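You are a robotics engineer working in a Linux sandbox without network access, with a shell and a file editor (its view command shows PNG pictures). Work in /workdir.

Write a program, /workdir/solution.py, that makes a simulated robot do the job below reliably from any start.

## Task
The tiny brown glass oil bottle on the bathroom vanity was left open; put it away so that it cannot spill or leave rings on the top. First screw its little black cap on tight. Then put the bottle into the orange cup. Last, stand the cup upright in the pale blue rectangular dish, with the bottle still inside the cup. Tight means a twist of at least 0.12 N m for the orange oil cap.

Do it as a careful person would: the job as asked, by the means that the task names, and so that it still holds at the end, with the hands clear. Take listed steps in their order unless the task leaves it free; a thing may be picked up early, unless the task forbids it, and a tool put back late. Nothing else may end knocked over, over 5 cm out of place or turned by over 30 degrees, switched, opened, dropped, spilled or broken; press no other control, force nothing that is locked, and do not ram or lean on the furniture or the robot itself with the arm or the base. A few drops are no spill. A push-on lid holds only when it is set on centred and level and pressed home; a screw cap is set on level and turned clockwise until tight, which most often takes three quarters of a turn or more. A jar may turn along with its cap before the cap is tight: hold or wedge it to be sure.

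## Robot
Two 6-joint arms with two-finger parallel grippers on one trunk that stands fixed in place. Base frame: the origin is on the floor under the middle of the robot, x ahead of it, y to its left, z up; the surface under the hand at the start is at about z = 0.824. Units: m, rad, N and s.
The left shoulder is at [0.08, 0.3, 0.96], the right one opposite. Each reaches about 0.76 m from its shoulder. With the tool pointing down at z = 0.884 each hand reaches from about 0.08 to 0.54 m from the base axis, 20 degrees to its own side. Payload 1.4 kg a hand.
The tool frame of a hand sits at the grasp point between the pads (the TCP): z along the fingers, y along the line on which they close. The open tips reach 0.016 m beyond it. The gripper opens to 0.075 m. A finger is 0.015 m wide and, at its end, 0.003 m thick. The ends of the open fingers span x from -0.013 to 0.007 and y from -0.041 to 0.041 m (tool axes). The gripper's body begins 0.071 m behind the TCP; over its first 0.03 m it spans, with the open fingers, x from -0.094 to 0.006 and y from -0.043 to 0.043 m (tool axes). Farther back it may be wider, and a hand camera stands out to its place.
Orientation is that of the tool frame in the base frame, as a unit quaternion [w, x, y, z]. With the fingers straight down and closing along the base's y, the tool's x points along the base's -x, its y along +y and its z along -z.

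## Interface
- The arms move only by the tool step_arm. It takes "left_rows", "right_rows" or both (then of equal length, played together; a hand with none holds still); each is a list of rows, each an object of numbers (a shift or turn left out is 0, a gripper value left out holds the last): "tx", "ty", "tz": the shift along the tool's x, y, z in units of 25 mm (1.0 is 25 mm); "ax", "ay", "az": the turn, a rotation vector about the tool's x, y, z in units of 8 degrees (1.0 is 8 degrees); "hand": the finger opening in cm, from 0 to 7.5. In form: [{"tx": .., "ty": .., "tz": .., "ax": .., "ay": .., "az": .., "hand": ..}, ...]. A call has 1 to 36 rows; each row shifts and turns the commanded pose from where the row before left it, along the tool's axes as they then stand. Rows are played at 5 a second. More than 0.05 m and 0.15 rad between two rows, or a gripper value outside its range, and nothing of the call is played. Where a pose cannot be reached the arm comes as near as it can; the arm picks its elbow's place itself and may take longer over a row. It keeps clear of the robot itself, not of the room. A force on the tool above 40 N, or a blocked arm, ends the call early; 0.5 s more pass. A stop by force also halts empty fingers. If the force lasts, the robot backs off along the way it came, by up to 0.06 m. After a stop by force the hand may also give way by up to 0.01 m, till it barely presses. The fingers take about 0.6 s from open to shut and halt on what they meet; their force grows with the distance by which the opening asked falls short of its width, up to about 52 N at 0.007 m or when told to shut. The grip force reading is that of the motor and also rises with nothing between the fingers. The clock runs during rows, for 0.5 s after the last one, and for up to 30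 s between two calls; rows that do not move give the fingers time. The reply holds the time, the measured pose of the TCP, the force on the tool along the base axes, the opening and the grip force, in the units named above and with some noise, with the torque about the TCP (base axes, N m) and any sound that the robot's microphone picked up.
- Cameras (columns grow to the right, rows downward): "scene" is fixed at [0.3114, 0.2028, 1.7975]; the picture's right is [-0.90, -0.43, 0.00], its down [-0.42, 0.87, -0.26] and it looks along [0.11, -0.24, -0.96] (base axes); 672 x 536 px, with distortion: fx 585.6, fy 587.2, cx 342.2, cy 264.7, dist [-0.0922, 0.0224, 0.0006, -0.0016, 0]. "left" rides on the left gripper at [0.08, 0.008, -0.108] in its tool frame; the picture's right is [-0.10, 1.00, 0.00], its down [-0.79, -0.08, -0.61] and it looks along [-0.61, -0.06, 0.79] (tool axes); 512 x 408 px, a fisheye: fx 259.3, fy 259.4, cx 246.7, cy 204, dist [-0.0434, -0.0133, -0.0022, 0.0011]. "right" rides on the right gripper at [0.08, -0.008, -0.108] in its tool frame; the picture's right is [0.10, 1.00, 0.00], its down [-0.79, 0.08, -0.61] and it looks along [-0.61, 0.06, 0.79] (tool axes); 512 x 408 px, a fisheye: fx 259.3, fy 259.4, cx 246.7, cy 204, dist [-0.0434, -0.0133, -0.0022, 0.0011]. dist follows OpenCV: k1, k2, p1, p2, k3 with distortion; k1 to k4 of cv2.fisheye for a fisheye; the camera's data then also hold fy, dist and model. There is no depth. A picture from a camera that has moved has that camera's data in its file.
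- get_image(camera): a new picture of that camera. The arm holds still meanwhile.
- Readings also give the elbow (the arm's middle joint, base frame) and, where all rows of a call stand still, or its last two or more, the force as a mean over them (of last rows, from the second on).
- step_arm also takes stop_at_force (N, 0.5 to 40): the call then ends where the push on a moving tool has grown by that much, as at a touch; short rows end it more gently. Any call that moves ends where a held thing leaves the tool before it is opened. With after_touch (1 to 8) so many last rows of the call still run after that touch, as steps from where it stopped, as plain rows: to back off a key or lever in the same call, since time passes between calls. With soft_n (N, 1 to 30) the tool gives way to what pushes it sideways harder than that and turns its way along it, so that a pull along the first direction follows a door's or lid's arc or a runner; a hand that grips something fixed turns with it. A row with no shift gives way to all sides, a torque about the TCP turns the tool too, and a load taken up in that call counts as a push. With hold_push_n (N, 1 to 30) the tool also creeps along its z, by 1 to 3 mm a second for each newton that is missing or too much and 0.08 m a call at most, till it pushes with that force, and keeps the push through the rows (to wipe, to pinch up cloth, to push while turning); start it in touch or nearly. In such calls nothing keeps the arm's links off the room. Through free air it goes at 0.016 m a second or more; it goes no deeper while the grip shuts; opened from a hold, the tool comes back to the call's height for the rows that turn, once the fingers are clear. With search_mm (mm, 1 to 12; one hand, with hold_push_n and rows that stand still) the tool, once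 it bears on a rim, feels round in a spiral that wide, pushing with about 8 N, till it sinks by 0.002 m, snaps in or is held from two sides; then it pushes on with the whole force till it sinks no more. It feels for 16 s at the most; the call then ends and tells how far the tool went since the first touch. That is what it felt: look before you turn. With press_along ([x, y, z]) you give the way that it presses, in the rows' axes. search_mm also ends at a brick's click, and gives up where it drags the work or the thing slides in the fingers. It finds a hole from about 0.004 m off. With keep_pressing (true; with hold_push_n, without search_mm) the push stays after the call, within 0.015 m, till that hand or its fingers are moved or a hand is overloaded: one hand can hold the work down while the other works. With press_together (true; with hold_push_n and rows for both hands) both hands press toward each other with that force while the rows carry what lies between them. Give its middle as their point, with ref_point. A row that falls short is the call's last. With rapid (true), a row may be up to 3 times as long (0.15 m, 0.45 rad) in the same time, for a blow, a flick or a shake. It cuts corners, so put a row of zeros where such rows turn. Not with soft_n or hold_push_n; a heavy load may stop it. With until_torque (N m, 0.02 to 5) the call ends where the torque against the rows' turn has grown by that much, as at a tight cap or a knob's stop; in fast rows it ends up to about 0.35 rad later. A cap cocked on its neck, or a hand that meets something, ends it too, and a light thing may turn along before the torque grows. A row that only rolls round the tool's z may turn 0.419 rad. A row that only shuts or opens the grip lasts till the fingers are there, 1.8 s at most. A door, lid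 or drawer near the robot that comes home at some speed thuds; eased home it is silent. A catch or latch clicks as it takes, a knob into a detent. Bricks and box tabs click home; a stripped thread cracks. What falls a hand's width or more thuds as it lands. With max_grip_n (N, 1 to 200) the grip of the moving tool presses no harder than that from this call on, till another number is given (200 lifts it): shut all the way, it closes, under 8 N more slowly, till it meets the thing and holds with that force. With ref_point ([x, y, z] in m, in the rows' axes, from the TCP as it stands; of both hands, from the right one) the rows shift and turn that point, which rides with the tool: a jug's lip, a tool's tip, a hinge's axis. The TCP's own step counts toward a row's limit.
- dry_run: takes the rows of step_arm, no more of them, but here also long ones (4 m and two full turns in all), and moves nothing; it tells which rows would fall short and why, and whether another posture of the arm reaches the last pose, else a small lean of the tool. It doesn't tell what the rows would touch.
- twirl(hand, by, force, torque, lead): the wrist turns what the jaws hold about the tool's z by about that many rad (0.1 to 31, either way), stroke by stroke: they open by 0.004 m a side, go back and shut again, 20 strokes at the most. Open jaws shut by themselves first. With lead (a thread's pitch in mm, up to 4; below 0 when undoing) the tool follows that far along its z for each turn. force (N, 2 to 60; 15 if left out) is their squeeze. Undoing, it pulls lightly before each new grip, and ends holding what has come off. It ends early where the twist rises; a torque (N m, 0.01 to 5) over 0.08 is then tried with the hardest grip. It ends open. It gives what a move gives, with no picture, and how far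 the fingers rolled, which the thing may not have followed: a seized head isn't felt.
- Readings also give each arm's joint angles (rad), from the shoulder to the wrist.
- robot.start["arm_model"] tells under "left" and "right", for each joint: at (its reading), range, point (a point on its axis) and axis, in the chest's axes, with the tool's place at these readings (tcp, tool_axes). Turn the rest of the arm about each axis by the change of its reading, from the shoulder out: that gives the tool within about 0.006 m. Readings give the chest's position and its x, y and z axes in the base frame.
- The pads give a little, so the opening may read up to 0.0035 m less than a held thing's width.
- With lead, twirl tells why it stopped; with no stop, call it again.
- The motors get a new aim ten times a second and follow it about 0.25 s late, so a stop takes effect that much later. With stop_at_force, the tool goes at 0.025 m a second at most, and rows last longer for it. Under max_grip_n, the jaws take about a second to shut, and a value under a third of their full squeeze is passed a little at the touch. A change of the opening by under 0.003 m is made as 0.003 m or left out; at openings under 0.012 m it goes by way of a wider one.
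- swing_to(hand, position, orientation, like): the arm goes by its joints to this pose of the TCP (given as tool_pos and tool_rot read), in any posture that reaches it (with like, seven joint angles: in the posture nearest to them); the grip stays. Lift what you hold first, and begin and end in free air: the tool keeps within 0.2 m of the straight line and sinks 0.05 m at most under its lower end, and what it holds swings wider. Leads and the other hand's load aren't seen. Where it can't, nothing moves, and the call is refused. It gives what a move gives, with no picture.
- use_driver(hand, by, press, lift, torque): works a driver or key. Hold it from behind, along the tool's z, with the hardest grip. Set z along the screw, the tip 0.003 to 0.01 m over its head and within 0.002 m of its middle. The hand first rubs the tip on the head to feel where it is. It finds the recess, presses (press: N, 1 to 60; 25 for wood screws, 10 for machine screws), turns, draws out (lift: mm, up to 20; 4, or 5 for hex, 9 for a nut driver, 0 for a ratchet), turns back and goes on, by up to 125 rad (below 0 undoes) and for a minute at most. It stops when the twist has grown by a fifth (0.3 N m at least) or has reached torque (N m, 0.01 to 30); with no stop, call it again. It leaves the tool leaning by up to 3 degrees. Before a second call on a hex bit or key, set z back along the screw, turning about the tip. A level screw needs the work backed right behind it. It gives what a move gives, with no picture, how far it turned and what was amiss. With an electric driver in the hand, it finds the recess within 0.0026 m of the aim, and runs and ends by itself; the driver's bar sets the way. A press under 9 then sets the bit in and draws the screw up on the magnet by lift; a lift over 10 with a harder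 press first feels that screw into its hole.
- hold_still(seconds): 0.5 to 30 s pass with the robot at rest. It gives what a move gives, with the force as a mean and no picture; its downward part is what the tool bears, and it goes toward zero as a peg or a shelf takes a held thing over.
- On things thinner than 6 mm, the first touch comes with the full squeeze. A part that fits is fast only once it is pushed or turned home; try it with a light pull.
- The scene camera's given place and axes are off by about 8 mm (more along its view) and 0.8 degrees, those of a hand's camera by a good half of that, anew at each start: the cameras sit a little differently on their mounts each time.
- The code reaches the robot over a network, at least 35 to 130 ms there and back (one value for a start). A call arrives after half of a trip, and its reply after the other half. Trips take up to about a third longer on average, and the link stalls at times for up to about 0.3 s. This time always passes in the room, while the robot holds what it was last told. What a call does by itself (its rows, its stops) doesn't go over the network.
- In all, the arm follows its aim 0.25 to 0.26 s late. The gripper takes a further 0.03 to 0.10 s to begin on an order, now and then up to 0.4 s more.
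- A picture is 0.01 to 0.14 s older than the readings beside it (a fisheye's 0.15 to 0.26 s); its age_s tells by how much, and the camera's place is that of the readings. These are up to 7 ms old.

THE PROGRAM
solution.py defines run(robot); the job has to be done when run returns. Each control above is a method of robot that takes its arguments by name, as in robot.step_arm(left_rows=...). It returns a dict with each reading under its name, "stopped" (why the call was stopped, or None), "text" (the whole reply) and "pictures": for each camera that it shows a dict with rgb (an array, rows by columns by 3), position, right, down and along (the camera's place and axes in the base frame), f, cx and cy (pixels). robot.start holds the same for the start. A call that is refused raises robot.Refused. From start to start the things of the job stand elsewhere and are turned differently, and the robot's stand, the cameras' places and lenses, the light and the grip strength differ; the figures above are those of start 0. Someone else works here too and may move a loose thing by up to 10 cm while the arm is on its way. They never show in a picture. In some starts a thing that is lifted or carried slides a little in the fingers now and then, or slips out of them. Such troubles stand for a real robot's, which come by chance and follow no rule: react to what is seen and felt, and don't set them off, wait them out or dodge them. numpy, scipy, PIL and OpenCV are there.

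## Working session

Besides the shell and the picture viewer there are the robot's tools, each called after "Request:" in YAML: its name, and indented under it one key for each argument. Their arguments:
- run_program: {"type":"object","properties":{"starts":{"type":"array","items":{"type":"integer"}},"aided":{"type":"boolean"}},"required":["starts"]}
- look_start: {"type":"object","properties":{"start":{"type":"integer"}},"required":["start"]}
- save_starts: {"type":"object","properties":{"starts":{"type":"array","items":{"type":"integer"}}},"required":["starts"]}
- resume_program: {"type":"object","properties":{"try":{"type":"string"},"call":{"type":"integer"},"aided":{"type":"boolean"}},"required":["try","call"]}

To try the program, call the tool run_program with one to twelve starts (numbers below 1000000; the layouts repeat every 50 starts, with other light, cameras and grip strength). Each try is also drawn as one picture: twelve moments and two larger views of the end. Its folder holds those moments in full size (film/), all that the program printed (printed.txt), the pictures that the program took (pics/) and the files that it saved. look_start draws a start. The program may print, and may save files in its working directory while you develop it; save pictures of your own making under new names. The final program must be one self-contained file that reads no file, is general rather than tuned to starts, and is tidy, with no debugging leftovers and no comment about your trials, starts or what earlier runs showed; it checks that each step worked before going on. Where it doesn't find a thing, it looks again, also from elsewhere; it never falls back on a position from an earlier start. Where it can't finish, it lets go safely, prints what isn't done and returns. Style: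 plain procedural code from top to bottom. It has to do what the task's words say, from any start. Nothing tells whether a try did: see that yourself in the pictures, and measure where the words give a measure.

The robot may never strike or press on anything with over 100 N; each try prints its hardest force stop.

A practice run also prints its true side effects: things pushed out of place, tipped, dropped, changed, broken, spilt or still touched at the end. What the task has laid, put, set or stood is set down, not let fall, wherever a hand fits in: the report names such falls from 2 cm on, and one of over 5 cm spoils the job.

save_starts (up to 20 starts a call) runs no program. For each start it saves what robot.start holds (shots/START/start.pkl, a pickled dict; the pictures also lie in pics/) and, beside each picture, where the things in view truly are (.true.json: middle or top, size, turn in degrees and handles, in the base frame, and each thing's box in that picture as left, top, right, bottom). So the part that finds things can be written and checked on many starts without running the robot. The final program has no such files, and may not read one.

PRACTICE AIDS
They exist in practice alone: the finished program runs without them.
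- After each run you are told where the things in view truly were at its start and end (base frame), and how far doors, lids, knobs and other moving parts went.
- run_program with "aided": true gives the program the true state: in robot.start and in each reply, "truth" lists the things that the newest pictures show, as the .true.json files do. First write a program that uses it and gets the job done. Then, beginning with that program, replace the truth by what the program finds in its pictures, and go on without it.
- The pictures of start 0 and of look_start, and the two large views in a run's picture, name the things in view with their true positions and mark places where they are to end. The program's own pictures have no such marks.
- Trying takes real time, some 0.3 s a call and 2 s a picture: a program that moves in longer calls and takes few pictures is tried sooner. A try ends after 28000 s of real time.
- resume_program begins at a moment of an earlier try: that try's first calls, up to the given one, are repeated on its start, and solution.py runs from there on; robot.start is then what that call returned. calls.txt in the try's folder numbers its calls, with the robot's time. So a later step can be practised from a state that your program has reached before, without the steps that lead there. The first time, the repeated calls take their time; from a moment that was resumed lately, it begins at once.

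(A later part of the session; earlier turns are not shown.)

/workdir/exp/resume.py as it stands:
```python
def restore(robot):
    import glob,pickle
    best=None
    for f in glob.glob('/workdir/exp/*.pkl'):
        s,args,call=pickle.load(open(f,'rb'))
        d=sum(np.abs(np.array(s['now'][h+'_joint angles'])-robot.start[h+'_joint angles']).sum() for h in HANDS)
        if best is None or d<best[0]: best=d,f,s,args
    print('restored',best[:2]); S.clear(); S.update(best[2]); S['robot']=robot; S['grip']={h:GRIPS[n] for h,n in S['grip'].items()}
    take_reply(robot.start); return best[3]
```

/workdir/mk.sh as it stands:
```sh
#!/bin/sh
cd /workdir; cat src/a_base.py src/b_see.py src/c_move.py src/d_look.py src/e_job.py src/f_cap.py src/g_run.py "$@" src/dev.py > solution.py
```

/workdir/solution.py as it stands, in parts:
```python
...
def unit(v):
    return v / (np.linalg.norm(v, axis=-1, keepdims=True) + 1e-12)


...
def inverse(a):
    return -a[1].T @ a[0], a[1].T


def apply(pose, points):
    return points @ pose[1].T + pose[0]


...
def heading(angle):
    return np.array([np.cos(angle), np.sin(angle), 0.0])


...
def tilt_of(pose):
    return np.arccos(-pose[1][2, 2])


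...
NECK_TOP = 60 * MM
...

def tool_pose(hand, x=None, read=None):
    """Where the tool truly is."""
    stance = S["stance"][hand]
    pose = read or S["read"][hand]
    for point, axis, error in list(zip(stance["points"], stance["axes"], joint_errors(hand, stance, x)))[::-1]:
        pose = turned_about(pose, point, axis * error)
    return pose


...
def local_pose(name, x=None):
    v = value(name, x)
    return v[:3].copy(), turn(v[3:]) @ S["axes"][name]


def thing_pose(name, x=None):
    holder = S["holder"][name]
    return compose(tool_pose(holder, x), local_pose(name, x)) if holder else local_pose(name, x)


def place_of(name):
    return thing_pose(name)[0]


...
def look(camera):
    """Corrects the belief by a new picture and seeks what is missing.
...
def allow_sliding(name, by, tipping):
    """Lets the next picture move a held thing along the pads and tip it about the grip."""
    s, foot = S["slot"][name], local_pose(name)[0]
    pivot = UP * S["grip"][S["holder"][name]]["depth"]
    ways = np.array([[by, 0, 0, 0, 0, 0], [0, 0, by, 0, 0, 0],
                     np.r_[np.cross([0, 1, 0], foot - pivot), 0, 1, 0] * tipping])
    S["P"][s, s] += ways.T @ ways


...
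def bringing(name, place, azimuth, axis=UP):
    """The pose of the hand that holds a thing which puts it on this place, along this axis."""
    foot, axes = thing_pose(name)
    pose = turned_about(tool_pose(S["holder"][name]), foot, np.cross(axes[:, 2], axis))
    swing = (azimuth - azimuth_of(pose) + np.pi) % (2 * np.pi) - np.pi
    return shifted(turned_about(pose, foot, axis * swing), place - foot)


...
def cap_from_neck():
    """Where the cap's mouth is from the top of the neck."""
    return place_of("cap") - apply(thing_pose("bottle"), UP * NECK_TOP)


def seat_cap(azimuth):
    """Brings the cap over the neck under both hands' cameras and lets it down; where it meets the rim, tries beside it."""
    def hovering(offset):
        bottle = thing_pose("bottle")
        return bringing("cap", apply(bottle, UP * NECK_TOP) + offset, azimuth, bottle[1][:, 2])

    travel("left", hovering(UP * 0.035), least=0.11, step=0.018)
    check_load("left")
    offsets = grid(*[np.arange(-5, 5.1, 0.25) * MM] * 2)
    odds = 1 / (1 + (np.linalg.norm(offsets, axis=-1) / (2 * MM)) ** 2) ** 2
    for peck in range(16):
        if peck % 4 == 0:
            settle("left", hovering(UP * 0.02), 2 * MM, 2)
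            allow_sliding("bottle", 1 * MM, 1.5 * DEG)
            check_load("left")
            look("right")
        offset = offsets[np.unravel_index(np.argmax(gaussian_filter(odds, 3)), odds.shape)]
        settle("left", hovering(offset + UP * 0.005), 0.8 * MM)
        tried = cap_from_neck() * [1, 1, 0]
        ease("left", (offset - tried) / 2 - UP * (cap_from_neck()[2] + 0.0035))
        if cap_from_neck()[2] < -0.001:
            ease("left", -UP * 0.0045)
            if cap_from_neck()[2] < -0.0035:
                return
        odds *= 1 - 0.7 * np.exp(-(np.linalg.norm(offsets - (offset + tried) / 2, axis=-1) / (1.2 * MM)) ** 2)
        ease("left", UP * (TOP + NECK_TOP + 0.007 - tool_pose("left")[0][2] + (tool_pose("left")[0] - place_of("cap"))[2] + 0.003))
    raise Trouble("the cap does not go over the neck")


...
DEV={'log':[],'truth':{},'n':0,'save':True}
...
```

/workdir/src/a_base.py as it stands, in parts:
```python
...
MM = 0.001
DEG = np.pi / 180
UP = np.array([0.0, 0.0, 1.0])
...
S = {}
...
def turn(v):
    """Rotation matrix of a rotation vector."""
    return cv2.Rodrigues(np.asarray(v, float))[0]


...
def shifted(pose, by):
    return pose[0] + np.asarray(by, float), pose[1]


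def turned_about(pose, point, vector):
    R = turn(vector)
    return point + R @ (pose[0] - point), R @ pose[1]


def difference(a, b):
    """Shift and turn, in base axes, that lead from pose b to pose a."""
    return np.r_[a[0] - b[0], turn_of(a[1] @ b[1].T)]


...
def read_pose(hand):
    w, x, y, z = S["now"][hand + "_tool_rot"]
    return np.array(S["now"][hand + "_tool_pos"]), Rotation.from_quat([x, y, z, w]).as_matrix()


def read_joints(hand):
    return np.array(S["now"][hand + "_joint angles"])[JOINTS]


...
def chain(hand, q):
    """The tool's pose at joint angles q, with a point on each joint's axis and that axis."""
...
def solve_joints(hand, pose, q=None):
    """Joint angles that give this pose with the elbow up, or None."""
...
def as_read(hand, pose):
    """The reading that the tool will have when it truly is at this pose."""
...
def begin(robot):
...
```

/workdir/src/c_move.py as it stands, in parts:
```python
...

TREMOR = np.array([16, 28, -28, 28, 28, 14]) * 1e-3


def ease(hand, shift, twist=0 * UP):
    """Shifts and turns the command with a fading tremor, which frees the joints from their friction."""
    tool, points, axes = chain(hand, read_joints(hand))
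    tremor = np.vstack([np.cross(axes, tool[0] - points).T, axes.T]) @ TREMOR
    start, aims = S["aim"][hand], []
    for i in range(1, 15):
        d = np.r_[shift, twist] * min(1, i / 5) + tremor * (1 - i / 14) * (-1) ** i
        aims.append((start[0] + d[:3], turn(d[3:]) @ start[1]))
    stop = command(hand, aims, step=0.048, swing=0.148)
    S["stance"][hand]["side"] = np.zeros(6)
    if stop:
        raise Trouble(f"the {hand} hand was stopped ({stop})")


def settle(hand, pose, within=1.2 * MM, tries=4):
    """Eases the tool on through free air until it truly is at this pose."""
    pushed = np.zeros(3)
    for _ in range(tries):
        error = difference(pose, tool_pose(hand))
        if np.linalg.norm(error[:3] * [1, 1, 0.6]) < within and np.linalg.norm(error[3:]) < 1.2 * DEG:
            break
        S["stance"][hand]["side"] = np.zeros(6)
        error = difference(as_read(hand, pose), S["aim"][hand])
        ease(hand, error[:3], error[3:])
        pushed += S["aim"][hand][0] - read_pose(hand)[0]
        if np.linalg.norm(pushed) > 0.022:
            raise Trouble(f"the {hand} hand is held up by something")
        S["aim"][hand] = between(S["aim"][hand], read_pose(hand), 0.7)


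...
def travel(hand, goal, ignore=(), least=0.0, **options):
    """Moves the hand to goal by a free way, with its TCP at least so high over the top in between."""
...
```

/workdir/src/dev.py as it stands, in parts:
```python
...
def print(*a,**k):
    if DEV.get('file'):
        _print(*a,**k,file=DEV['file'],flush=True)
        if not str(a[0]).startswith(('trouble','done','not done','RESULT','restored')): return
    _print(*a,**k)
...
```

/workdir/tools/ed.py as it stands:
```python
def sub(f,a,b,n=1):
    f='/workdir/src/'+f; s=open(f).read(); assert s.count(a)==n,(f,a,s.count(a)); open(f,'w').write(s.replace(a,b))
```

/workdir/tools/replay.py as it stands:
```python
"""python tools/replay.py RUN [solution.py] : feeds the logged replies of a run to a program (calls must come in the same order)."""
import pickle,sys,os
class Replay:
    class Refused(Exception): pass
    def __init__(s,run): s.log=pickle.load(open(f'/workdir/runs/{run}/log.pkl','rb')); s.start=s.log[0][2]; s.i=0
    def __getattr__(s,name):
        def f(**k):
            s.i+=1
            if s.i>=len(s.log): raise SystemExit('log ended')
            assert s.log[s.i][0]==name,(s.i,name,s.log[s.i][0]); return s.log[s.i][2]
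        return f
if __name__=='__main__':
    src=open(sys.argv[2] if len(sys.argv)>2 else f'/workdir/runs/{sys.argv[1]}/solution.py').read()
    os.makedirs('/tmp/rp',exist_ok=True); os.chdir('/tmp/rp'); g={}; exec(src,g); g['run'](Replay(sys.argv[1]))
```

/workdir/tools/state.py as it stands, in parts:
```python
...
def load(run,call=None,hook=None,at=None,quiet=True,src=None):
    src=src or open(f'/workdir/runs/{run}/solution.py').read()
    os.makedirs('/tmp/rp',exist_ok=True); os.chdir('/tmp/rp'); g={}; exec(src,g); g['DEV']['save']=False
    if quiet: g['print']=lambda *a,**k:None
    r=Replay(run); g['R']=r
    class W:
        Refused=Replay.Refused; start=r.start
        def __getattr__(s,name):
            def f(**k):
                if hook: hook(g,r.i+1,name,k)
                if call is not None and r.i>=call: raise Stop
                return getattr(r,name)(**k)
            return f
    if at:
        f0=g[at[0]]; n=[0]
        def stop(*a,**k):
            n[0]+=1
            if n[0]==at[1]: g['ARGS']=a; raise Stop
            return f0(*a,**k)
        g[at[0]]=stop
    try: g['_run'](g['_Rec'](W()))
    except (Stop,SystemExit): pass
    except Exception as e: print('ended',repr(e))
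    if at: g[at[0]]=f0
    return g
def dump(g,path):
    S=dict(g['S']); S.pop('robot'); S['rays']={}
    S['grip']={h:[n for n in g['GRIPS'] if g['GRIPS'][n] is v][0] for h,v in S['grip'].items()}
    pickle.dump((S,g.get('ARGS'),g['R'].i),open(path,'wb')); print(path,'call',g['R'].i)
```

```bash
cd /workdir && cat > /tmp/s2.py <<'E'
import sys; sys.path.insert(0,'/workdir/tools')
import pickle,numpy as np
exec(''.join(open('/workdir/src/'+f).read() for f in ('a_base.py','b_see.py')))
np.set_printoptions(precision=2,suppress=True,linewidth=220)
class R: pass
X=[];Y=[]
for run in ('018_start0','014_start12','015_start12','012_start12','006_start12'):
    try: L=pickle.load(open(f'runs/{run}/log.pkl','rb'))
    except Exception as e: print(run,e); continue
    r=R(); r.start=L[0][2]
    try: begin(r)
    except Exception as e:
        L0=pickle.load(open('runs/017_start0/log.pkl' if 'start0' in run else 'runs/016_start12/log.pkl','rb')); r.start=L0[0][2]; begin(r); S['now']=L[0][2]
    h='left'; aim=read_pose(h); x=[];y=[]
    for i,(name,k,rep) in enumerate(L):
        if name!='step_arm': continue
        S['now']=rep; rows=k.get(h+'_rows')
        if not rows: continue
        for w in rows:
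            p,M=aim; aim=p+M@np.array([w.get(a,0) for a in('tx','ty','tz')])*.025, M@turn(np.array([w.get(a,0) for a in('ax','ay','az')])*8*DEG)
        if rep['stopped'] or 'out of reach' in rep['text'] or 'search_mm' in k or 'hold_push_n' in k: aim=read_pose(h); continue
        q=read_joints(h); qa=solve_joints(h,aim,q); qr=solve_joints(h,read_pose(h),q)
        if qa is None or qr is None: continue
        tool,pts,ax=chain(h,q); J=np.vstack([np.cross(ax,tool[0]-pts).T,ax.T])
        x.append(qa-qr); y.append(J.T@np.r_[rep[h+'_wrist_force'],rep[h+'_ft_torque']])
    x=np.array(x);y=np.array(y); print(run,len(x))
    for j in range(6):
        c=np.polyfit(x[:,j],y[:,j],1); print('  j',j,'K %.1f b %.2f r %.2f sdq %.1f'%(-c[0],c[1],np.corrcoef(x[:,j],y[:,j])[0,1],x[:,j].std()*1e3))
E
python3 /tmp/s2.py
```

```text
018_start0 88
  j 0 K -11.7 b -0.05 r 0.10 sdq 2.9
  j 1 K 18.4 b 0.14 r -0.24 sdq 10.6
  j 2 K 44.0 b -0.78 r -0.45 sdq 12.8
  j 3 K -27.8 b -0.27 r 0.29 sdq 8.9
  j 4 K 11.1 b -0.07 r -0.62 sdq 7.1
  j 5 K -12.6 b 0.04 r 0.33 sdq 3.5
014_start12 151
  j 0 K -15.1 b 0.04 r 0.08 sdq 1.7
  j 1 K 3.1 b 0.14 r -0.08 sdq 12.6
  j 2 K 6.4 b 0.42 r -0.13 sdq 17.7
  j 3 K -1.4 b 0.18 r 0.02 sdq 8.1
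  j 4 K 9.6 b 0.00 r -0.31 sdq 3.7
  j 5 K 2.3 b 0.02 r -0.11 sdq 3.6
015_start12 219
  j 0 K 23.1 b 0.02 r -0.33 sdq 4.3
  j 1 K 0.8 b 0.24 r -0.01 sdq 7.9
  j 2 K 36.0 b 0.25 r -0.31 sdq 8.5
  j 3 K -12.5 b 0.29 r 0.12 sdq 6.9
  j 4 K 0.4 b -0.01 r -0.03 sdq 7.1
  j 5 K 5.9 b 0.08 r -0.47 sdq 11.2
012_start12 123
  j 0 K 75.5 b 0.11 r -0.98 sdq 26.5
  j 1 K 26.8 b -1.53 r -0.64 sdq 50.1
  j 2 K 33.9 b -0.56 r -0.34 sdq 17.3
  j 3 K 0.9 b 0.27 r -0.06 sdq 64.2
  j 4 K 9.4 b -0.15 r -0.97 sdq 86.7
  j 5 K 10.1 b -0.16 r -0.84 sdq 22.4
006_start12 67
  j 0 K 48.3 b 0.09 r -0.47 sdq 3.6
  j 1 K 40.9 b -0.09 r -0.35 sdq 8.0
  j 2 K 90.3 b -0.11 r -0.79 sdq 11.9
  j 3 K 11.0 b 0.04 r -0.18 sdq 13.5
  j 4 K -3.0 b 0.02 r 0.10 sdq 4.4
  j 5 K 3.8 b -0.01 r -0.22 sdq 3.5
```

```bash
cd /workdir && cat > /tmp/s3.py <<'E'
import sys; sys.path.insert(0,'/workdir/tools')
import pickle,numpy as np
exec(''.join(open('/workdir/src/'+f).read() for f in ('a_base.py','b_see.py')))
np.set_printoptions(precision=1,suppress=True,linewidth=220)
class R: pass
L=pickle.load(open(f'runs/018_start0/log.pkl','rb')); r=R(); r.start=pickle.load(open('runs/017_start0/log.pkl','rb'))[0][2]; begin(r)
s=pickle.load(open('exp/017_start0.pkl','rb'))[0]; aim=s['aim']['left']; h='left'
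n=0
for i,(name,k,rep) in enumerate(L):
    if name!='step_arm': continue
    S['now']=rep; rows=k.get(h+'_rows')
    for w in rows:
        p,M=aim; aim=p+M@np.array([w.get(a,0) for a in('tx','ty','tz')])*.025, M@turn(np.array([w.get(a,0) for a in('ax','ay','az')])*8*DEG)
    if len(rows)<14: continue
    q=read_joints(h); qa=solve_joints(h,aim,q); qr=solve_joints(h,read_pose(h),q)
    tool,pts,ax=chain(h,q); J=np.vstack([np.cross(ax,tool[0]-pts).T,ax.T])
    d=difference(aim,read_pose(h)); n+=1
    if n<26: print(i,'lag',d[:3]*1e3,'dq',(qa-qr)*1e3,'F',np.linalg.solve(J.T,(qa-qr)*[80,80,80,10,10,10])*[1,1,1,100,100,100],rep['left_wrist_force'])
print(J[:3]*1e3); C=J@np.diag(1/np.array([80,80,80,10,10,10]))@J.T; print(C[:,:3]*1e3)
E
python3 /tmp/s3.py
```

```text
1 lag [-1.8 -0.4 -7. ] dq [ -1.4  13.1   5.5  -0.1 -13.2  -7.1] F [  1.7  -0.6  -1.7   0.7  39.3 -22.1] [1.6, 0.0, 2.4]
4 lag [-0.5 -0.7  0.6] dq [ 0.2  2.  -4.6  5.7 -5.1 -3.5] F [  2.7  -1.    1.1  44.   60.3 -52.1] [-0.8, -1.1, -0.4]
5 lag [-1.2  1.5 -4.1] dq [-0.2  7.9  0.1  7.7  2.8 -5.1] F [  2.4  -0.9  -0.4  33.1  49.8 -45.8] [0.2, 0.8, 1.7]
6 lag [-2.8 -1.5 -6.2] dq [ 6.2 12.9  2.3 -1.1 -0.2 -1.7] F [  1.9  -2.3  -1.5  33.5  38.3 -31.3] [-1.3, 1.5, 1.5]
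8 lag [-2.3 -0.2 -9.7] dq [ 2.  18.   7.  -5.1 -4.3 -1.2] F [  1.5  -1.6  -2.7  14.6  30.5 -11.5] [-3.4, 1.9, 1.9]
9 lag [ -2.4   2.5 -10.5] dq [ 1.4 19.4  5.   5.2  6.1 -2.5] F [  3.1  -2.5  -1.9  58.4  65.6 -28.5] [-0.1, 0.1, 3.1]
10 lag [ 0.7 -1.2  2.7] dq [ -0.1   1.5 -11.9   7.6  -3.8  -2.1] F [  5.8  -3.9   3.4 124.1 142.4 -58.6] [-1.6, 1.9, -0.6]
12 lag [-0.9 -0.  -0.1] dq [-0.8  2.7 -3.4  7.  -5.9 -3.1] F [  2.5  -0.7   0.8  35.9  57.1 -48.8] [-0.9, -0.2, -0.3]
13 lag [-0.4  0.9 -3.4] dq [-0.5 11.  -7.4 11.1  2.1  0.6] F [   6.5   -2.8    1.1  103.2  134.8 -106. ] [-1.1, 0.7, -0.5]
14 lag [-1.1 -1.4 -1.6] dq [ 0.3  8.9 -6.   3.3 -9.8  8.5] F [  4.9  -2.7   0.6  69.9 108.1 -70.4] [0.0, 0.1, 0.8]
16 lag [-1.2 -2.7 -3.5] dq [ 3.9 13.8 -8.4  2.1 -6.2  0.9] F [  6.8  -5.8   1.5 149.6 163.7 -62.7] [1.2, 0.2, 1.8]
17 lag [-0.5  0.2 -4.3] dq [ 0.1 14.8 -8.8  9.7 -1.6 -5.3] F [  8.   -5.5   1.8 160.9 187.4 -80.1] [2.2, -0.8, 3.1]
18 lag [ 0.1 -0.9  3.7] dq [ -1.2   0.2 -13.7  11.6  -6.7   2. ] F [  6.5  -4.2   4.1 138.  161.8 -62.6] [1.7, -1.5, -0.2]
20 lag [ 0.2 -1.2  0.6] dq [ -0.4   7.4 -12.5   9.8  -7.2  -0. ] F [   7.7   -3.3    2.7  123.1  167.5 -125.7] [-3.1, 0.9, -0.7]
21 lag [ 0.9 -0.8  0.4] dq [  0.    6.6 -12.2   8.5  -0.9   0.2] F [   7.3   -3.2    2.6  123.9  155.  -118.6] [0.1, 0.3, 0.9]
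22 lag [-0.3  0.9 -2.7] dq [-1.3  8.4 -4.5  6.7  0.6  5.3] F [  4.4  -1.9   0.6  64.6  95.1 -64.8] [-2.0, 1.2, -0.1]
23 lag [-1.4 -0.5 -4.1] dq [  2.8  16.2 -12.7  15.7   0.3  -0.7] F [   9.9   -5.1    2.   172.7  210.  -163.5] [1.6, -0.4, 2.2]
25 lag [-0.7  1.3 -7.4] dq [-0.8 21.7 -9.5 12.5  1.3  0.8] F [ 10.3  -7.1   2.  206.9 241.6 -91.6] [-2.5, 1.7, 1.8]
26 lag [ 1.   2.3 -3. ] dq [-2.9  9.4 -5.8  8.6  6.4 -1. ] F [  5.6  -3.2   1.3 106.1 126.6 -49.9] [4.5, -2.9, 3.1]
27 lag [ 1.6 -0.9  2.1] dq [ -1.    4.4 -14.6   7.3  -0.3   3.2] F [  7.9  -5.4   4.2 167.3 189.2 -68. ] [-1.6, 1.1, -1.3]
29 lag [ 1.9 -1.6  0.7] dq [ -0.6  10.5 -17.9   8.9  -4.1  -1.5] F [  10.9   -4.8    3.7  178.1  231.2 -174.2] [0.1, -0.1, 0.3]
30 lag [ 1.  -1.   1.3] dq [  0.3   7.  -16.   12.2  -1.5  -1.2] F [   9.2   -4.1    3.6  160.8  196.  -152.1] [-2.5, 1.1, -0.2]
31 lag [ 0.3  0.1 -3.5] dq [ 0.6 12.1 -7.9  7.   3.4 -1.3] F [   6.8   -3.3    1.1  110.6  141.4 -109.2] [1.0, 0.2, 1.2]
32 lag [-1.7 -1.7 -6.2] dq [  5.2  21.1 -12.3  11.6   0.2  -2.1] F [  10.8   -6.2    1.5  188.9  226.6 -174.7] [2.1, -0.7, 4.1]
34 lag [-0.7  1.1 -7.8] dq [ -1.8  25.3 -14.1  17.1  -3.5  -4.8] F [  13.7   -9.2    3.3  272.2  324.8 -126.4] [1.2, -0.5, 3.0]
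[[-323.1  -27.6 -197.4 -182.7  114.2  -42.5]
 [-333.6   22.9  163.9  151.7  122.4   11.4]
 [  -0.  -443.  -298.1  -46.7  -34.1   -2.4]]
[[  6.6  -0.5   1.4]
 [ -0.5   5.5  -1.9]
 [  1.4  -1.9   3.9]
 [ -5.4  20.3 -11.4]
 [-25.3   6.5  -8.7]
 [  3.5   8.5  -1.1]]
```

```bash
cd /workdir && cat tools/ed.py && cp -r src src_bak3 && cat > /tmp/mkst.py <<'E'
import sys; sys.path.insert(0,'/workdir/tools')
from state import *
import numpy as np
for run in ('017_start0','016_start12','017_start2','017_start5'):
    src=open(f'/workdir/runs/{run}/solution.py').read()
    src=src.replace('    s, foot = S["slot"][name], local_pose(name)[0]\n','    if name=="cap": return\n    s, foot = S["slot"][name], local_pose(name)[0]\n')
    g=load(run,at=('seat_cap',1),src=src)
    print(run,g['terr']('cap'),g['terr']('bottle'),g['ARGS'],g['tilt_of'](g['tool_pose']('left'))*57.3)
    dump(g,f'/workdir/exp/{run}.pkl')
E
timeout 570 python3 /tmp/mkst.py
```

```text
def sub(f,a,b,n=1):
    f='/workdir/src/'+f; s=open(f).read(); assert s.count(a)==n,(f,a,s.count(a)); open(f,'w').write(s.replace(a,b))
017_start0 cap[-10.7  -5.9   0.2]t1/1 bottle[-11.3  -2.6  -0.2]t0/0 (np.float64(-1.8325957145940461),) 29.09070582110222
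/workdir/exp/017_start0.pkl call 69
016_start12 cap[-5.  -2.6  0.4]t2/1 bottle[-3.4 -2.1 -0.9]t1/0 (np.float64(-1.7322392826043722),) 33.99394211230886
/workdir/exp/016_start12.pkl call 45
017_start2 cap[-2.4 -8.7 -0.1]t1/1 bottle[-4.1 -4.1 -1.1]t1/0 (np.float64(-1.4966198335851375),) 44.22976707922807
/workdir/exp/017_start2.pkl call 69
017_start5 cap[ 0.4 -4.2  0.5]t2/2 bottle[ 1.9 -1.6 -0.9]t0/0 (np.float64(-1.7409659288643438),) 54.22188541523066
/workdir/exp/017_start5.pkl call 67
```

```bash
cd /workdir && cat > /tmp/e.py <<'E'
import sys; sys.path.insert(0,'/workdir/tools')
from ed import sub
sub('c_move.py','''TREMOR = np.array([16, 28, -28, 28, 28, 14]) * 1e-3


def ease(hand, shift, twist=0 * UP):
    """Shifts and turns the command with a fading tremor, which frees the joints from their friction."""
    tool, points, axes = chain(hand, read_joints(hand))
    tremor = np.vstack([np.cross(axes, tool[0] - points).T, axes.T]) @ TREMOR
    start, aims = S["aim"][hand], []
    for i in range(1, 15):
        d = np.r_[shift, twist] * min(1, i / 5) + tremor * (1 - i / 14) * (-1) ** i
''','''TREMOR = np.array([16, 28, -28, 28, 28, 14]) * 1e-3
STIFFNESS = np.array([80.0, 80.0, 80.0, 10.0, 10.0, 10.0])


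def joint_effects(hand):
    """How the tool shifts and turns with each joint."""
    tool, points, axes = chain(hand, read_joints(hand))
    return np.vstack([np.cross(axes, tool[0] - points).T, axes.T])


def ease(hand, shift, twist=0 * UP):
    """Shifts and turns the command with a fading tremor, which frees the joints from their friction."""
    tremor, rows = joint_effects(hand) @ TREMOR, np.clip(np.linalg.norm(twist) / 0.025, 5, 12)
    start, aims = S["aim"][hand], []
    for i in range(1, 15):
        d = np.r_[shift, twist] * min(1, i / rows) + tremor * (1 - i / 14) * (-1) ** i
''')
sub('c_move.py','''def settle(hand, pose, within=1.2 * MM, tries=4):''','''def ease_to(hand, pose, press=0.0):
    """Eases the tool toward this true pose, at which it is to press down with so many newtons."""
    S["stance"][hand]["side"], J = np.zeros(6), joint_effects(hand)
    error = difference(as_read(hand, pose), S["aim"][hand]) - press * J @ (J[2] / STIFFNESS)
    ease(hand, error[:3], error[3:])


def settle(hand, pose, within=1.2 * MM, tries=4):''')
s=open('/workdir/src/c_move.py').read()
i=s.index('        S["stance"][hand]["side"] = np.zeros(6)\n        error = difference(as_read'); print(s[i:i+600])
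E
python3 /tmp/e.py
```

```text
        S["stance"][hand]["side"] = np.zeros(6)
        error = difference(as_read(hand, pose), S["aim"][hand])
        ease(hand, error[:3], error[3:])
        pushed += S["aim"][hand][0] - read_pose(hand)[0]
        if np.linalg.norm(pushed) > 0.022:
            raise Trouble(f"the {hand} hand is held up by something")
        S["aim"][hand] = between(S["aim"][hand], read_pose(hand), 0.7)


def set_fingers(hand, width, force=None):
    options = {} if force is None else {"max_grip_n": force}
    play(hand, [{"hand": float(np.clip(width, 0, 0.075) * 100)}, {}, {}], **options)


# ------------
```

```bash
cd /workdir && cat > /tmp/e.py <<'E'
import sys; sys.path.insert(0,'/workdir/tools')
from ed import sub
sub('c_move.py','''        S["stance"][hand]["side"] = np.zeros(6)
        error = difference(as_read(hand, pose), S["aim"][hand])
        ease(hand, error[:3], error[3:])
        pushed''','''        ease_to(hand, pose)
        pushed''')
E
python3 /tmp/e.py; cat > exp/x8.py <<'E'
def mouth():
    return apply(inverse(thing_pose("bottle")), place_of("cap")) - UP*NECK_TOP
def run(robot):
    azimuth,=restore(robot)
    tilt=tilt_of(tool_pose('left'))
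    def at(forward,aside,up,lean,sign):
        b=thing_pose('bottle'); ahead=sign*heading(azimuth); side=np.cross(UP,ahead)
        return bringing('cap',apply(b,UP*NECK_TOP)+(ahead*forward+side*aside+UP*up)*MM,azimuth,unit(b[1][:,2]-ahead*np.tan(lean*DEG)))
    def show(tag,sign):
        F=turn(UP*(azimuth+(sign<0)*np.pi)); T=DEV['truth']; c=thing_pose('cap'); b=thing_pose('bottle')
        print('  ',tag,'mouth',(cap_from_neck()@F*1e3).round(1),'ctr',((apply(c,UP*.008)-apply(b,UP*.0295))@F*1e3).round(1),'TRUE',((np.array(T['cap']['centre'])-T['bottle']['centre'])@F*1e3).round(0),T['cap']['tilt'],T['bottle']['tilt'])
    globals()['rel']=lambda *a:None
    sign=1 if tilt<40*DEG else -1
    travel("left", at(-5,0,35,0,sign), least=0.11, step=0.018); look('left'); show('arrived',sign)
    settle('left',at(-5,0,20,0,sign),2*MM,2); look('left'); show('near',sign)
    settle('left',at(-5.5,0,7,0,sign),1.5*MM,2)
    ease_to('left',at(-5.5,0,0,0,sign),2.5); rim=mouth()[2]*1e3; show('rim',sign)
    print('RESULT tilt',round(tilt/DEG),'rim',round(rim,1))
    for ef,es in ((0,0),(2,0),(-2,0),(0,2),(0,-2),(0,0)):
        print('TRIAL',ef,es)
        A=lambda f,u,l:at(f+ef,es,u+rim,l,sign)
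        ease_to('left',A(0,12,0)); 
        settle('left',A(-4.5,6,16),1.2*MM,3); show('hover',sign)
        for f in (-4.5,0,5):
            ease_to('left',A(f,-2,16),2.5); show('lean %g'%f,sign)
            if mouth()[2]*1e3<rim-3.8: break
        ease_to('left',A(2,-3,0),2.5); show('level',sign)
        print('RESULT',ef,es,'f',f,round(mouth()[2]*1e3-rim,1),'true',round((DEV['truth']['cap']['centre'][2]-DEV['truth']['bottle']['centre'][2])*1e3),'tilts',DEV['truth']['cap']['tilt'],DEV['truth']['bottle']['tilt'])
E
./mk.sh exp/resume.py exp/x8.py; python3 -c "import ast;ast.parse(open('/workdir/solution.py').read())"
```

```text
(no output)
```

Request:
resume_program:
  try: "017_start2"
  call: 69
  aided: true

```text
start 2: the program crashed; ended at 205 s after 24 calls; force stops 0; side effects: orange oil is still touched; orange oil/cap is still touched; picture: runs/019_start2/film.png
truly, at the start (base frame, m): orange oil bottle middle [0.482, 0.067, 0.858], turned -41.0 degrees; orange cup middle [0.588, 0.168, 0.872], turned -129.0 degrees; soap dish middle [0.414, -0.088, 0.839], turned -136.0 degrees; curling iron middle [0.508, -0.355, 0.843], turned -45.0 degrees; hair dryer cord middle [0.432, -0.401, 0.927]; coil hair tie middle [0.401, -0.394, 0.974], turned 35.0 degrees; curling iron clamp middle [0.542, -0.389, 0.861], turned to -0.0 degrees (shut 0.0, open 20.0); curling iron cord middle [0.525, -0.306, 0.719]; water spray trigger middle [0.607, -0.275, 0.96], turned to -0.0 degrees (shut 0.0, open 22.0); fuchsia lipstick middle [0.378, -0.449, 0.995], turned -45.0 degrees; glass ring dish middle [0.453, -0.445, 0.985], turned -45.0 degrees; water spray bottle middle [0.636, -0.291, 0.917], turned -120.0 degrees; fuchsia lipstick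 cap middle [0.378, -0.449, 1.02], turned -45.0 degrees; orange oil cap middle [0.643, 0.205, 0.837], turned -45.0 degrees; coil hair tie middle [0.393, -0.495, 0.974], turned -5.0 degrees; toilet flush lever middle [0.439, -0.482, 0.728], turned to -0.0 degrees (shut 0.0, open 32.0)
truly, at the end (base frame, m): orange oil bottle middle [0.484, 0.063, 0.867], turned -42.0 degrees; orange cup middle [0.565, 0.143, 0.872], turned -132.0 degrees; soap dish middle [0.414, -0.088, 0.839], turned -136.0 degrees; orange oil cap middle [0.483, 0.062, 0.898], turned -76.0 degrees; sink stopper middle [0.704, -0.022, 0.711], slid to 0.0 (shut 0.0, open 0.006); water spray trigger middle [0.607, -0.275, 0.96], turned to -0.0 degrees (shut 0.0, open 22.0); cold sink handle middle [0.776, -0.162, 0.888], turned to 0.0 degrees (shut 0.0, open 70.0); curling iron switch middle [0.465, -0.312, 0.866], slid to 0.0 (shut 0.0, open 0.012); water spray bottle middle [0.636, -0.291, 0.917], turned -120.0 degrees; curling iron cord middle [0.525, -0.306, 0.719]; beard wash bottle middle [0.716, -0.26, 0.899], turned -155.0 degrees; beard wash pump middle [0.713, -0.253, 0.997], slid to -0.0 (shut 0.0, open 0.014); hot sink handle middle [0.862, -0.076, 0.888], turned to 0.0 degrees (shut 0.0, open 70.0); pop-up drain rod middle [0.842, -0.142, 0.879], slid to -0.0 (shut 0.0, open 0.02); curling iron middle [0.508, -0.355, 0.843], turned -45.0 degrees; hand soap pump middle [0.914, 0.08, 0.997], slid to -0.0 (shut 0.0, open 0.014)
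truly, parts that move: curling iron clamp turns from 0 (shut) to 20 (open) degrees: -0 at the start, -0 to -0 on the way, -0 at the end; water spray trigger turns from 0 (shut) to 22 (open) degrees: -0 at the start, -0 to -0 on the way, -0 at the end; toilet flush lever turns from 0 (shut) to 32 (open) degrees: -0 at the start, -0 to -0 on the way, -0 at the end; sink stopper slides from 0 (shut) to 6 (open) mm: 0 at the start, 0 to 0 on the way, 0 at the end; cold sink handle turns from 0 (shut) to 70 (open) degrees: 0 at the start, 0 to 0 on the way, 0 at the end; beard wash pump slides from 0 (shut) to 14 (open) mm: -0 at the start, -0 to -0 on the way, -0 at the end; hot sink handle turns from 0 (shut) to 70 (open) degrees: 0 at the start, 0 to 0 on the way, 0 at the end; face mist spray button slides from 0 (shut) to 5 (open) mm: -0 at the start, -0 to -0 on the way, -0 at the end
restored (np.float64(0.001999999999999995), '/workdir/exp/017_start2.pkl')
RESULT tilt 44 rim -0.6
RESULT 0 0 f 5 0.1 true 37 tilts 0 0
RESULT 2 0 f 5 -5.4 true 31 tilts 1 1
Traceback (most recent call last):
  File "solution.py", line 1684, in run
    try: _run(_Rec(robot))
         ~~~~^^^^^^^^^^^^^
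  File "solution.py", line 1597, in run
    settle('left',A(-4.5,6,16),1.2*MM,3); show('hover',sign)
    ~~~~~~^^^^^^^^^^^^^^^^^^^^^^^^^^^^^^
  File "solution.py", line 880, in settle
    raise Trouble(f"the {hand} hand is held up by something")
<run_path>.Trouble: the left hand is held up by something
```

```bash
cd /workdir && cat runs/019_start2/dev.txt | cut -c1-200
```

```text
restored (np.float64(0.001999999999999995), '/workdir/exp/017_start2.pkl')
 pic1 left fingers:0.74/0.87 cup:0.94/0.43 bottle:0.89/1.00 cap:0.74/0.56 | cap[-3.3 -5.   0.6]t1/1 bottle[-4.5 -4.7 -1. ]t1/0 cup[-3.2 -6.  -0.6]t0/0 0.2s
   arrived mouth [-3.3 -2.4 35.1] ctr [-3.5 -2.9 73.6] TRUE [-3. -2. 72.] 1 0
 pic2 left fingers:0.73/0.87 cup:0.87/0.44 bottle:0.93/0.95 cap:0.94/0.57 | cap[-3.8 -4.6  0.4]t1/1 bottle[-4.6 -4.6 -0.9]t1/0 cup[-3.1 -5.9 -0.6]t0/0 0.2s
   near mouth [-5.8  0.2 21.8] ctr [-6.1 -0.3 60.2] TRUE [-6.  0. 59.] 1 0
   rim mouth [-5.3  0.5 -0.7] ctr [-5.5 -0.2 37.8] TRUE [-5.  0. 37.] 1 0
RESULT tilt 44 rim -0.6
TRIAL 0 0
   hover mouth [-3.7  0.5  3.8] ctr [-6.2 -0.1 42. ] TRUE [-6. -1. 40.] 16 0
   lean -4.5 mouth [-3.5  0.  -2.3] ctr [-6.  -0.6 35.9] TRUE [-5. -2. 35.] 17 0
   lean 0 mouth [-2.  -1.  -1.8] ctr [-4.3 -1.7 36.4] TRUE [-5. -2. 35.] 16 0
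   lean 5 mouth [-0.  -1.4 -2. ] ctr [-2.4 -2.  36.2] TRUE [-4. -2. 35.] 16 0
   level mouth [-1.  -0.6 -0.5] ctr [-1.2 -1.2 38. ] TRUE [-3. -2. 37.] 0 0
RESULT 0 0 f 5 0.1 true 37 tilts 0 0
TRIAL 2 0
   hover mouth [-2.2 -0.3  7. ] ctr [-4.6 -0.9 45.2] TRUE [-3. -2. 44.] 16 0
   lean -4.5 mouth [-2.6  0.1 -2.2] ctr [-5.  -0.6 36. ] TRUE [-4. -2. 35.] 17 0
   lean 0 mouth [-0.7 -0.6 -2. ] ctr [-3.1 -1.2 36.2] TRUE [-4. -1. 35.] 16 0
   lean 5 mouth [ 2.1 -0.5 -4.4] ctr [-0.3 -1.2 33.8] TRUE [-2. -1. 33.] 16 0
   level mouth [ 1.3 -0.3 -6. ] ctr [ 1.2 -1.  32.5] TRUE [-0. -1. 31.] 1 1
RESULT 2 0 f 5 -5.4 true 31 tilts 1 1
TRIAL -2 0
```

```bash
cd /workdir && python3 - <<'E'
s=open('exp/x8.py').read()
s=s.replace("for f in (-4.5,0,5):","for f in (-3,3,8,13):").replace("if mouth()[2]*1e3<rim-3.8: break","if mouth()[2]*1e3<rim-3.5 or cap_from_neck()@heading(azimuth)*sign>.005+ef*MM: break")
s=s.replace("ease_to('left',A(2,-3,0),2.5)","here=cap_from_neck()@heading(azimuth)*sign*1e3-ef; ease_to('left',A(here+1,-3,0),2.5)")
s=s.replace("        ease_to('left',A(0,12,0)); \n","""        if mouth()[2]*1e3<rim-3:
            p=A(0,0,0); ease_to('left',turned_about(p,place_of('cap'),UP*.3)); ease_to('left',turned_about(shifted(p,UP*.012),place_of('cap'),UP*.3)); show('pulled',sign)
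        ease_to('left',A(0,12,0)); 
""")
s=s.replace("((0,0),(2,0),(-2,0),(0,2),(0,-2),(0,0))","((0,0),(3,0),(-3,0),(0,2),(0,-2),(0,3.5),(0,-3.5),(0,0))")
open('exp/x8.py','w').write(s)
E
./mk.sh exp/resume.py exp/x8.py
```

```text
(no output)
```

Request:
resume_program:
  try: "017_start2"
  call: 69
  aided: true

```text
start 2: the program crashed; ended at 288 s after 48 calls; force stops 0; side effects: orange oil is still touched; orange oil/cap is still touched; picture: runs/020_start2/film.png
truly, at the start (base frame, m): orange oil bottle middle [0.482, 0.067, 0.858], turned -41.0 degrees; orange cup middle [0.588, 0.168, 0.872], turned -129.0 degrees; soap dish middle [0.414, -0.088, 0.839], turned -136.0 degrees; curling iron middle [0.508, -0.355, 0.843], turned -45.0 degrees; hair dryer cord middle [0.432, -0.401, 0.927]; coil hair tie middle [0.401, -0.394, 0.974], turned 35.0 degrees; curling iron clamp middle [0.542, -0.389, 0.861], turned to -0.0 degrees (shut 0.0, open 20.0); curling iron cord middle [0.525, -0.306, 0.719]; water spray trigger middle [0.607, -0.275, 0.96], turned to -0.0 degrees (shut 0.0, open 22.0); fuchsia lipstick middle [0.378, -0.449, 0.995], turned -45.0 degrees; glass ring dish middle [0.453, -0.445, 0.985], turned -45.0 degrees; water spray bottle middle [0.636, -0.291, 0.917], turned -120.0 degrees; fuchsia lipstick cap middle [0.378, -0.449, 1.02], turned -45.0 degrees; orange oil cap middle [0.643, 0.205, 0.837], turned -45.0 degrees; coil hair tie middle [0.393, -0.495, 0.974], turned -5.0 degrees; toilet flush lever middle [0.439, -0.482, 0.728], turned to -0.0 degrees (shut 0.0, open 32.0)
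truly, at the end (base frame, m): orange oil bottle middle [0.484, 0.068, 0.874], turned -42.0 degrees; orange cup middle [0.565, 0.143, 0.872], turned -132.0 degrees; soap dish middle [0.414, -0.088, 0.839], turned -136.0 degrees; orange oil cap middle [0.483, 0.066, 0.905], turned -96.0 degrees; sink stopper middle [0.704, -0.022, 0.711], slid to 0.0 (shut 0.0, open 0.006); water spray trigger middle [0.607, -0.275, 0.96], turned to -0.0 degrees (shut 0.0, open 22.0); cold sink handle middle [0.776, -0.162, 0.888], turned to 0.0 degrees (shut 0.0, open 70.0); curling iron switch middle [0.465, -0.312, 0.866], slid to 0.0 (shut 0.0, open 0.012); water spray bottle middle [0.636, -0.291, 0.917], turned -120.0 degrees; beard wash bottle middle [0.716, -0.26, 0.899], turned -155.0 degrees; beard wash pump middle [0.713, -0.253, 0.997], slid to -0.0 (shut 0.0, open 0.014); curling iron cord middle [0.525, -0.306, 0.719]; hot sink handle middle [0.862, -0.076, 0.888], turned to 0.0 degrees (shut 0.0, open 70.0); pop-up drain rod middle [0.842, -0.142, 0.879], slid to -0.0 (shut 0.0, open 0.02); curling iron middle [0.508, -0.355, 0.843], turned -45.0 degrees; hand soap pump middle [0.914, 0.08, 0.997], slid to -0.0 (shut 0.0, open 0.014)
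truly, parts that move: curling iron clamp turns from 0 (shut) to 20 (open) degrees: -0 at the start, -0 to -0 on the way, -0 at the end; water spray trigger turns from 0 (shut) to 22 (open) degrees: -0 at the start, -0 to -0 on the way, -0 at the end; toilet flush lever turns from 0 (shut) to 32 (open) degrees: -0 at the start, -0 to -0 on the way, -0 at the end; sink stopper slides from 0 (shut) to 6 (open) mm: 0 at the start, 0 to 0 on the way, 0 at the end; face mist spray button slides from 0 (shut) to 5 (open) mm: -0 at the start, -0 to -0 on the way, -0 at the end; hand soap pump slides from 0 (shut) to 14 (open) mm: -0 at the start, -0 to -0 on the way, -0 at the end; hot sink handle turns from 0 (shut) to 70 (open) degrees: 0 at the start, 0 to 0 on the way, 0 at the end; curling iron switch slides from 0 (shut) to 12 (open) mm: 0 at the start, 0 to 0 on the way, 0 at the end
restored (np.float64(0.001999999999999995), '/workdir/exp/017_start2.pkl')
RESULT tilt 44 rim -0.7
RESULT 0 0 f 13 -5.7 true 31 tilts 1 0
RESULT 3 0 f -3 -4.9 true 32 tilts 1 1
RESULT -3 0 f 13 0.3 true 38 tilts 5 1
RESULT 0 2 f 13 -5.9 true 31 tilts 2 1
Traceback (most recent call last):
  File "solution.py", line 1686, in run
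    try: _run(_Rec(robot))
         ~~~~^^^^^^^^^^^^^
  File "solution.py", line 1599, in run
    settle('left',A(-4.5,6,16),1.2*MM,3); show('hover',sign)
    ~~~~~~^^^^^^^^^^^^^^^^^^^^^^^^^^^^^^
  File "solution.py", line 880, in settle
    raise Trouble(f"the {hand} hand is held up by something")
<run_path>.Trouble: the left hand is held up by something
```

```bash
cd /workdir && cat runs/020_start2/dev.txt | grep -v pic | cut -c1-200
```

```text
restored (np.float64(0.001999999999999995), '/workdir/exp/017_start2.pkl')
   arrived mouth [-3.1 -1.9 31.4] ctr [-3.5 -2.5 69.9] TRUE [-3. -2. 68.] 2 0
   near mouth [-6.3 -0.1 21.8] ctr [-6.7 -0.6 60.3] TRUE [-6.  0. 59.] 0 0
   rim mouth [-3.8  0.5 -0.7] ctr [-4.1 -0.1 37.8] TRUE [-4.  0. 37.] 1 0
RESULT tilt 44 rim -0.7
TRIAL 0 0
   hover mouth [-4.3  0.6  5.3] ctr [-6.8 -0.  43.5] TRUE [-6. -1. 42.] 16 0
   lean -3 mouth [-3.3 -0.8 -1.8] ctr [-5.8 -1.4 36.3] TRUE [-5. -2. 35.] 16 0
   lean 3 mouth [-1.7 -1.2 -1.8] ctr [-4.  -1.7 36.4] TRUE [-4. -2. 35.] 15 0
   lean 8 mouth [ 0.7 -1.1 -1.7] ctr [-1.6 -1.6 36.5] TRUE [-4. -1. 35.] 15 0
   lean 13 mouth [ 4.8 -0.9 -5.7] ctr [ 2.4 -1.4 32.5] TRUE [-1. -1. 31.] 0 1
   level mouth [ 1.4 -0.3 -6.3] ctr [ 1.3 -0.8 32.2] TRUE [ 0.  0. 31.] 1 0
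RESULT 0 0 f 13 -5.7 true 31 tilts 1 0
TRIAL 3 0
   pulled mouth [ 2.3  1.  -5.1] ctr [ 1.5  0.8 33.4] TRUE [ 0.  0. 31.] 1 1
   hover mouth [ 2.9  0.8 -4.3] ctr [-1.7  1.5 33.7] TRUE [-2.  0. 32.] 4 4
   lean -3 mouth [ 1.9  1.  -5.2] ctr [-2.6  1.5 32.7] TRUE [-2.  0. 31.] 4 3
   level mouth [ 4.3  0.9 -5.6] ctr [ 3.5  0.6 32.9] TRUE [ 1. -0. 32.] 1 1
RESULT 3 0 f -3 -4.9 true 32 tilts 1 1
TRIAL -3 0
   pulled mouth [-6.3 -0.5 21. ] ctr [-6.2 -0.9 59.5] TRUE [-8. -2. 59.] 6 1
   hover mouth [-7.3  0.4  5.9] ctr [-9.5 -0.1 44.1] TRUE [-11.  -1.  44.] 11 1
   lean -3 mouth [-6.7 -0.9 -1.9] ctr [-9.  -1.5 36.3] TRUE [-10.  -2.  36.] 11 1
   lean 3 mouth [-4.4 -1.5 -1.8] ctr [-6.6 -2.1 36.4] TRUE [-8. -3. 36.] 10 1
   lean 8 mouth [-2.6 -1.  -1.9] ctr [-4.7 -1.6 36.4] TRUE [-8. -1. 36.] 10 1
   lean 13 mouth [ 2.6  0.2 -2. ] ctr [ 0.4 -0.4 36.2] TRUE [-3. -1. 36.] 10 1
   level mouth [ 1.1  0.2 -0.3] ctr [ 1.  -0.5 38.2] TRUE [-1. -1. 38.] 5 1
RESULT -3 0 f 13 0.3 true 38 tilts 5 1
TRIAL 0 2
   hover mouth [-3.8  2.7  5.5] ctr [-6.2  2.  43.7] TRUE [-8.  2. 43.] 12 1
   lean -3 mouth [-2.7  1.3 -1.9] ctr [-5.1  0.6 36.3] TRUE [-7.  1. 36.] 12 1
   lean 3 mouth [-1.5  1.2 -1.9] ctr [-3.7  0.5 36.4] TRUE [-6. -1. 36.] 10 1
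   lean 8 mouth [ 2.3  0.7 -1.9] ctr [ 0.1  0.1 36.3] TRUE [-3.  0. 36.] 10 1
   lean 13 mouth [ 5.5  1.4 -6.1] ctr [ 3.3  0.8 32.2] TRUE [-1.  0. 32.] 6 0
   level mouth [ 3.6  1.5 -6.6] ctr [ 3.7  0.9 31.9] TRUE [ 1. -0. 31.] 2 1
RESULT 0 2 f 13 -5.9 true 31 tilts 2 1
TRIAL 0 -2
   pulled mouth [ 2.2  1.4 -5.4] ctr [ 1.6  1.2 33.1] TRUE [ 0.  1. 31.] 1 1
```

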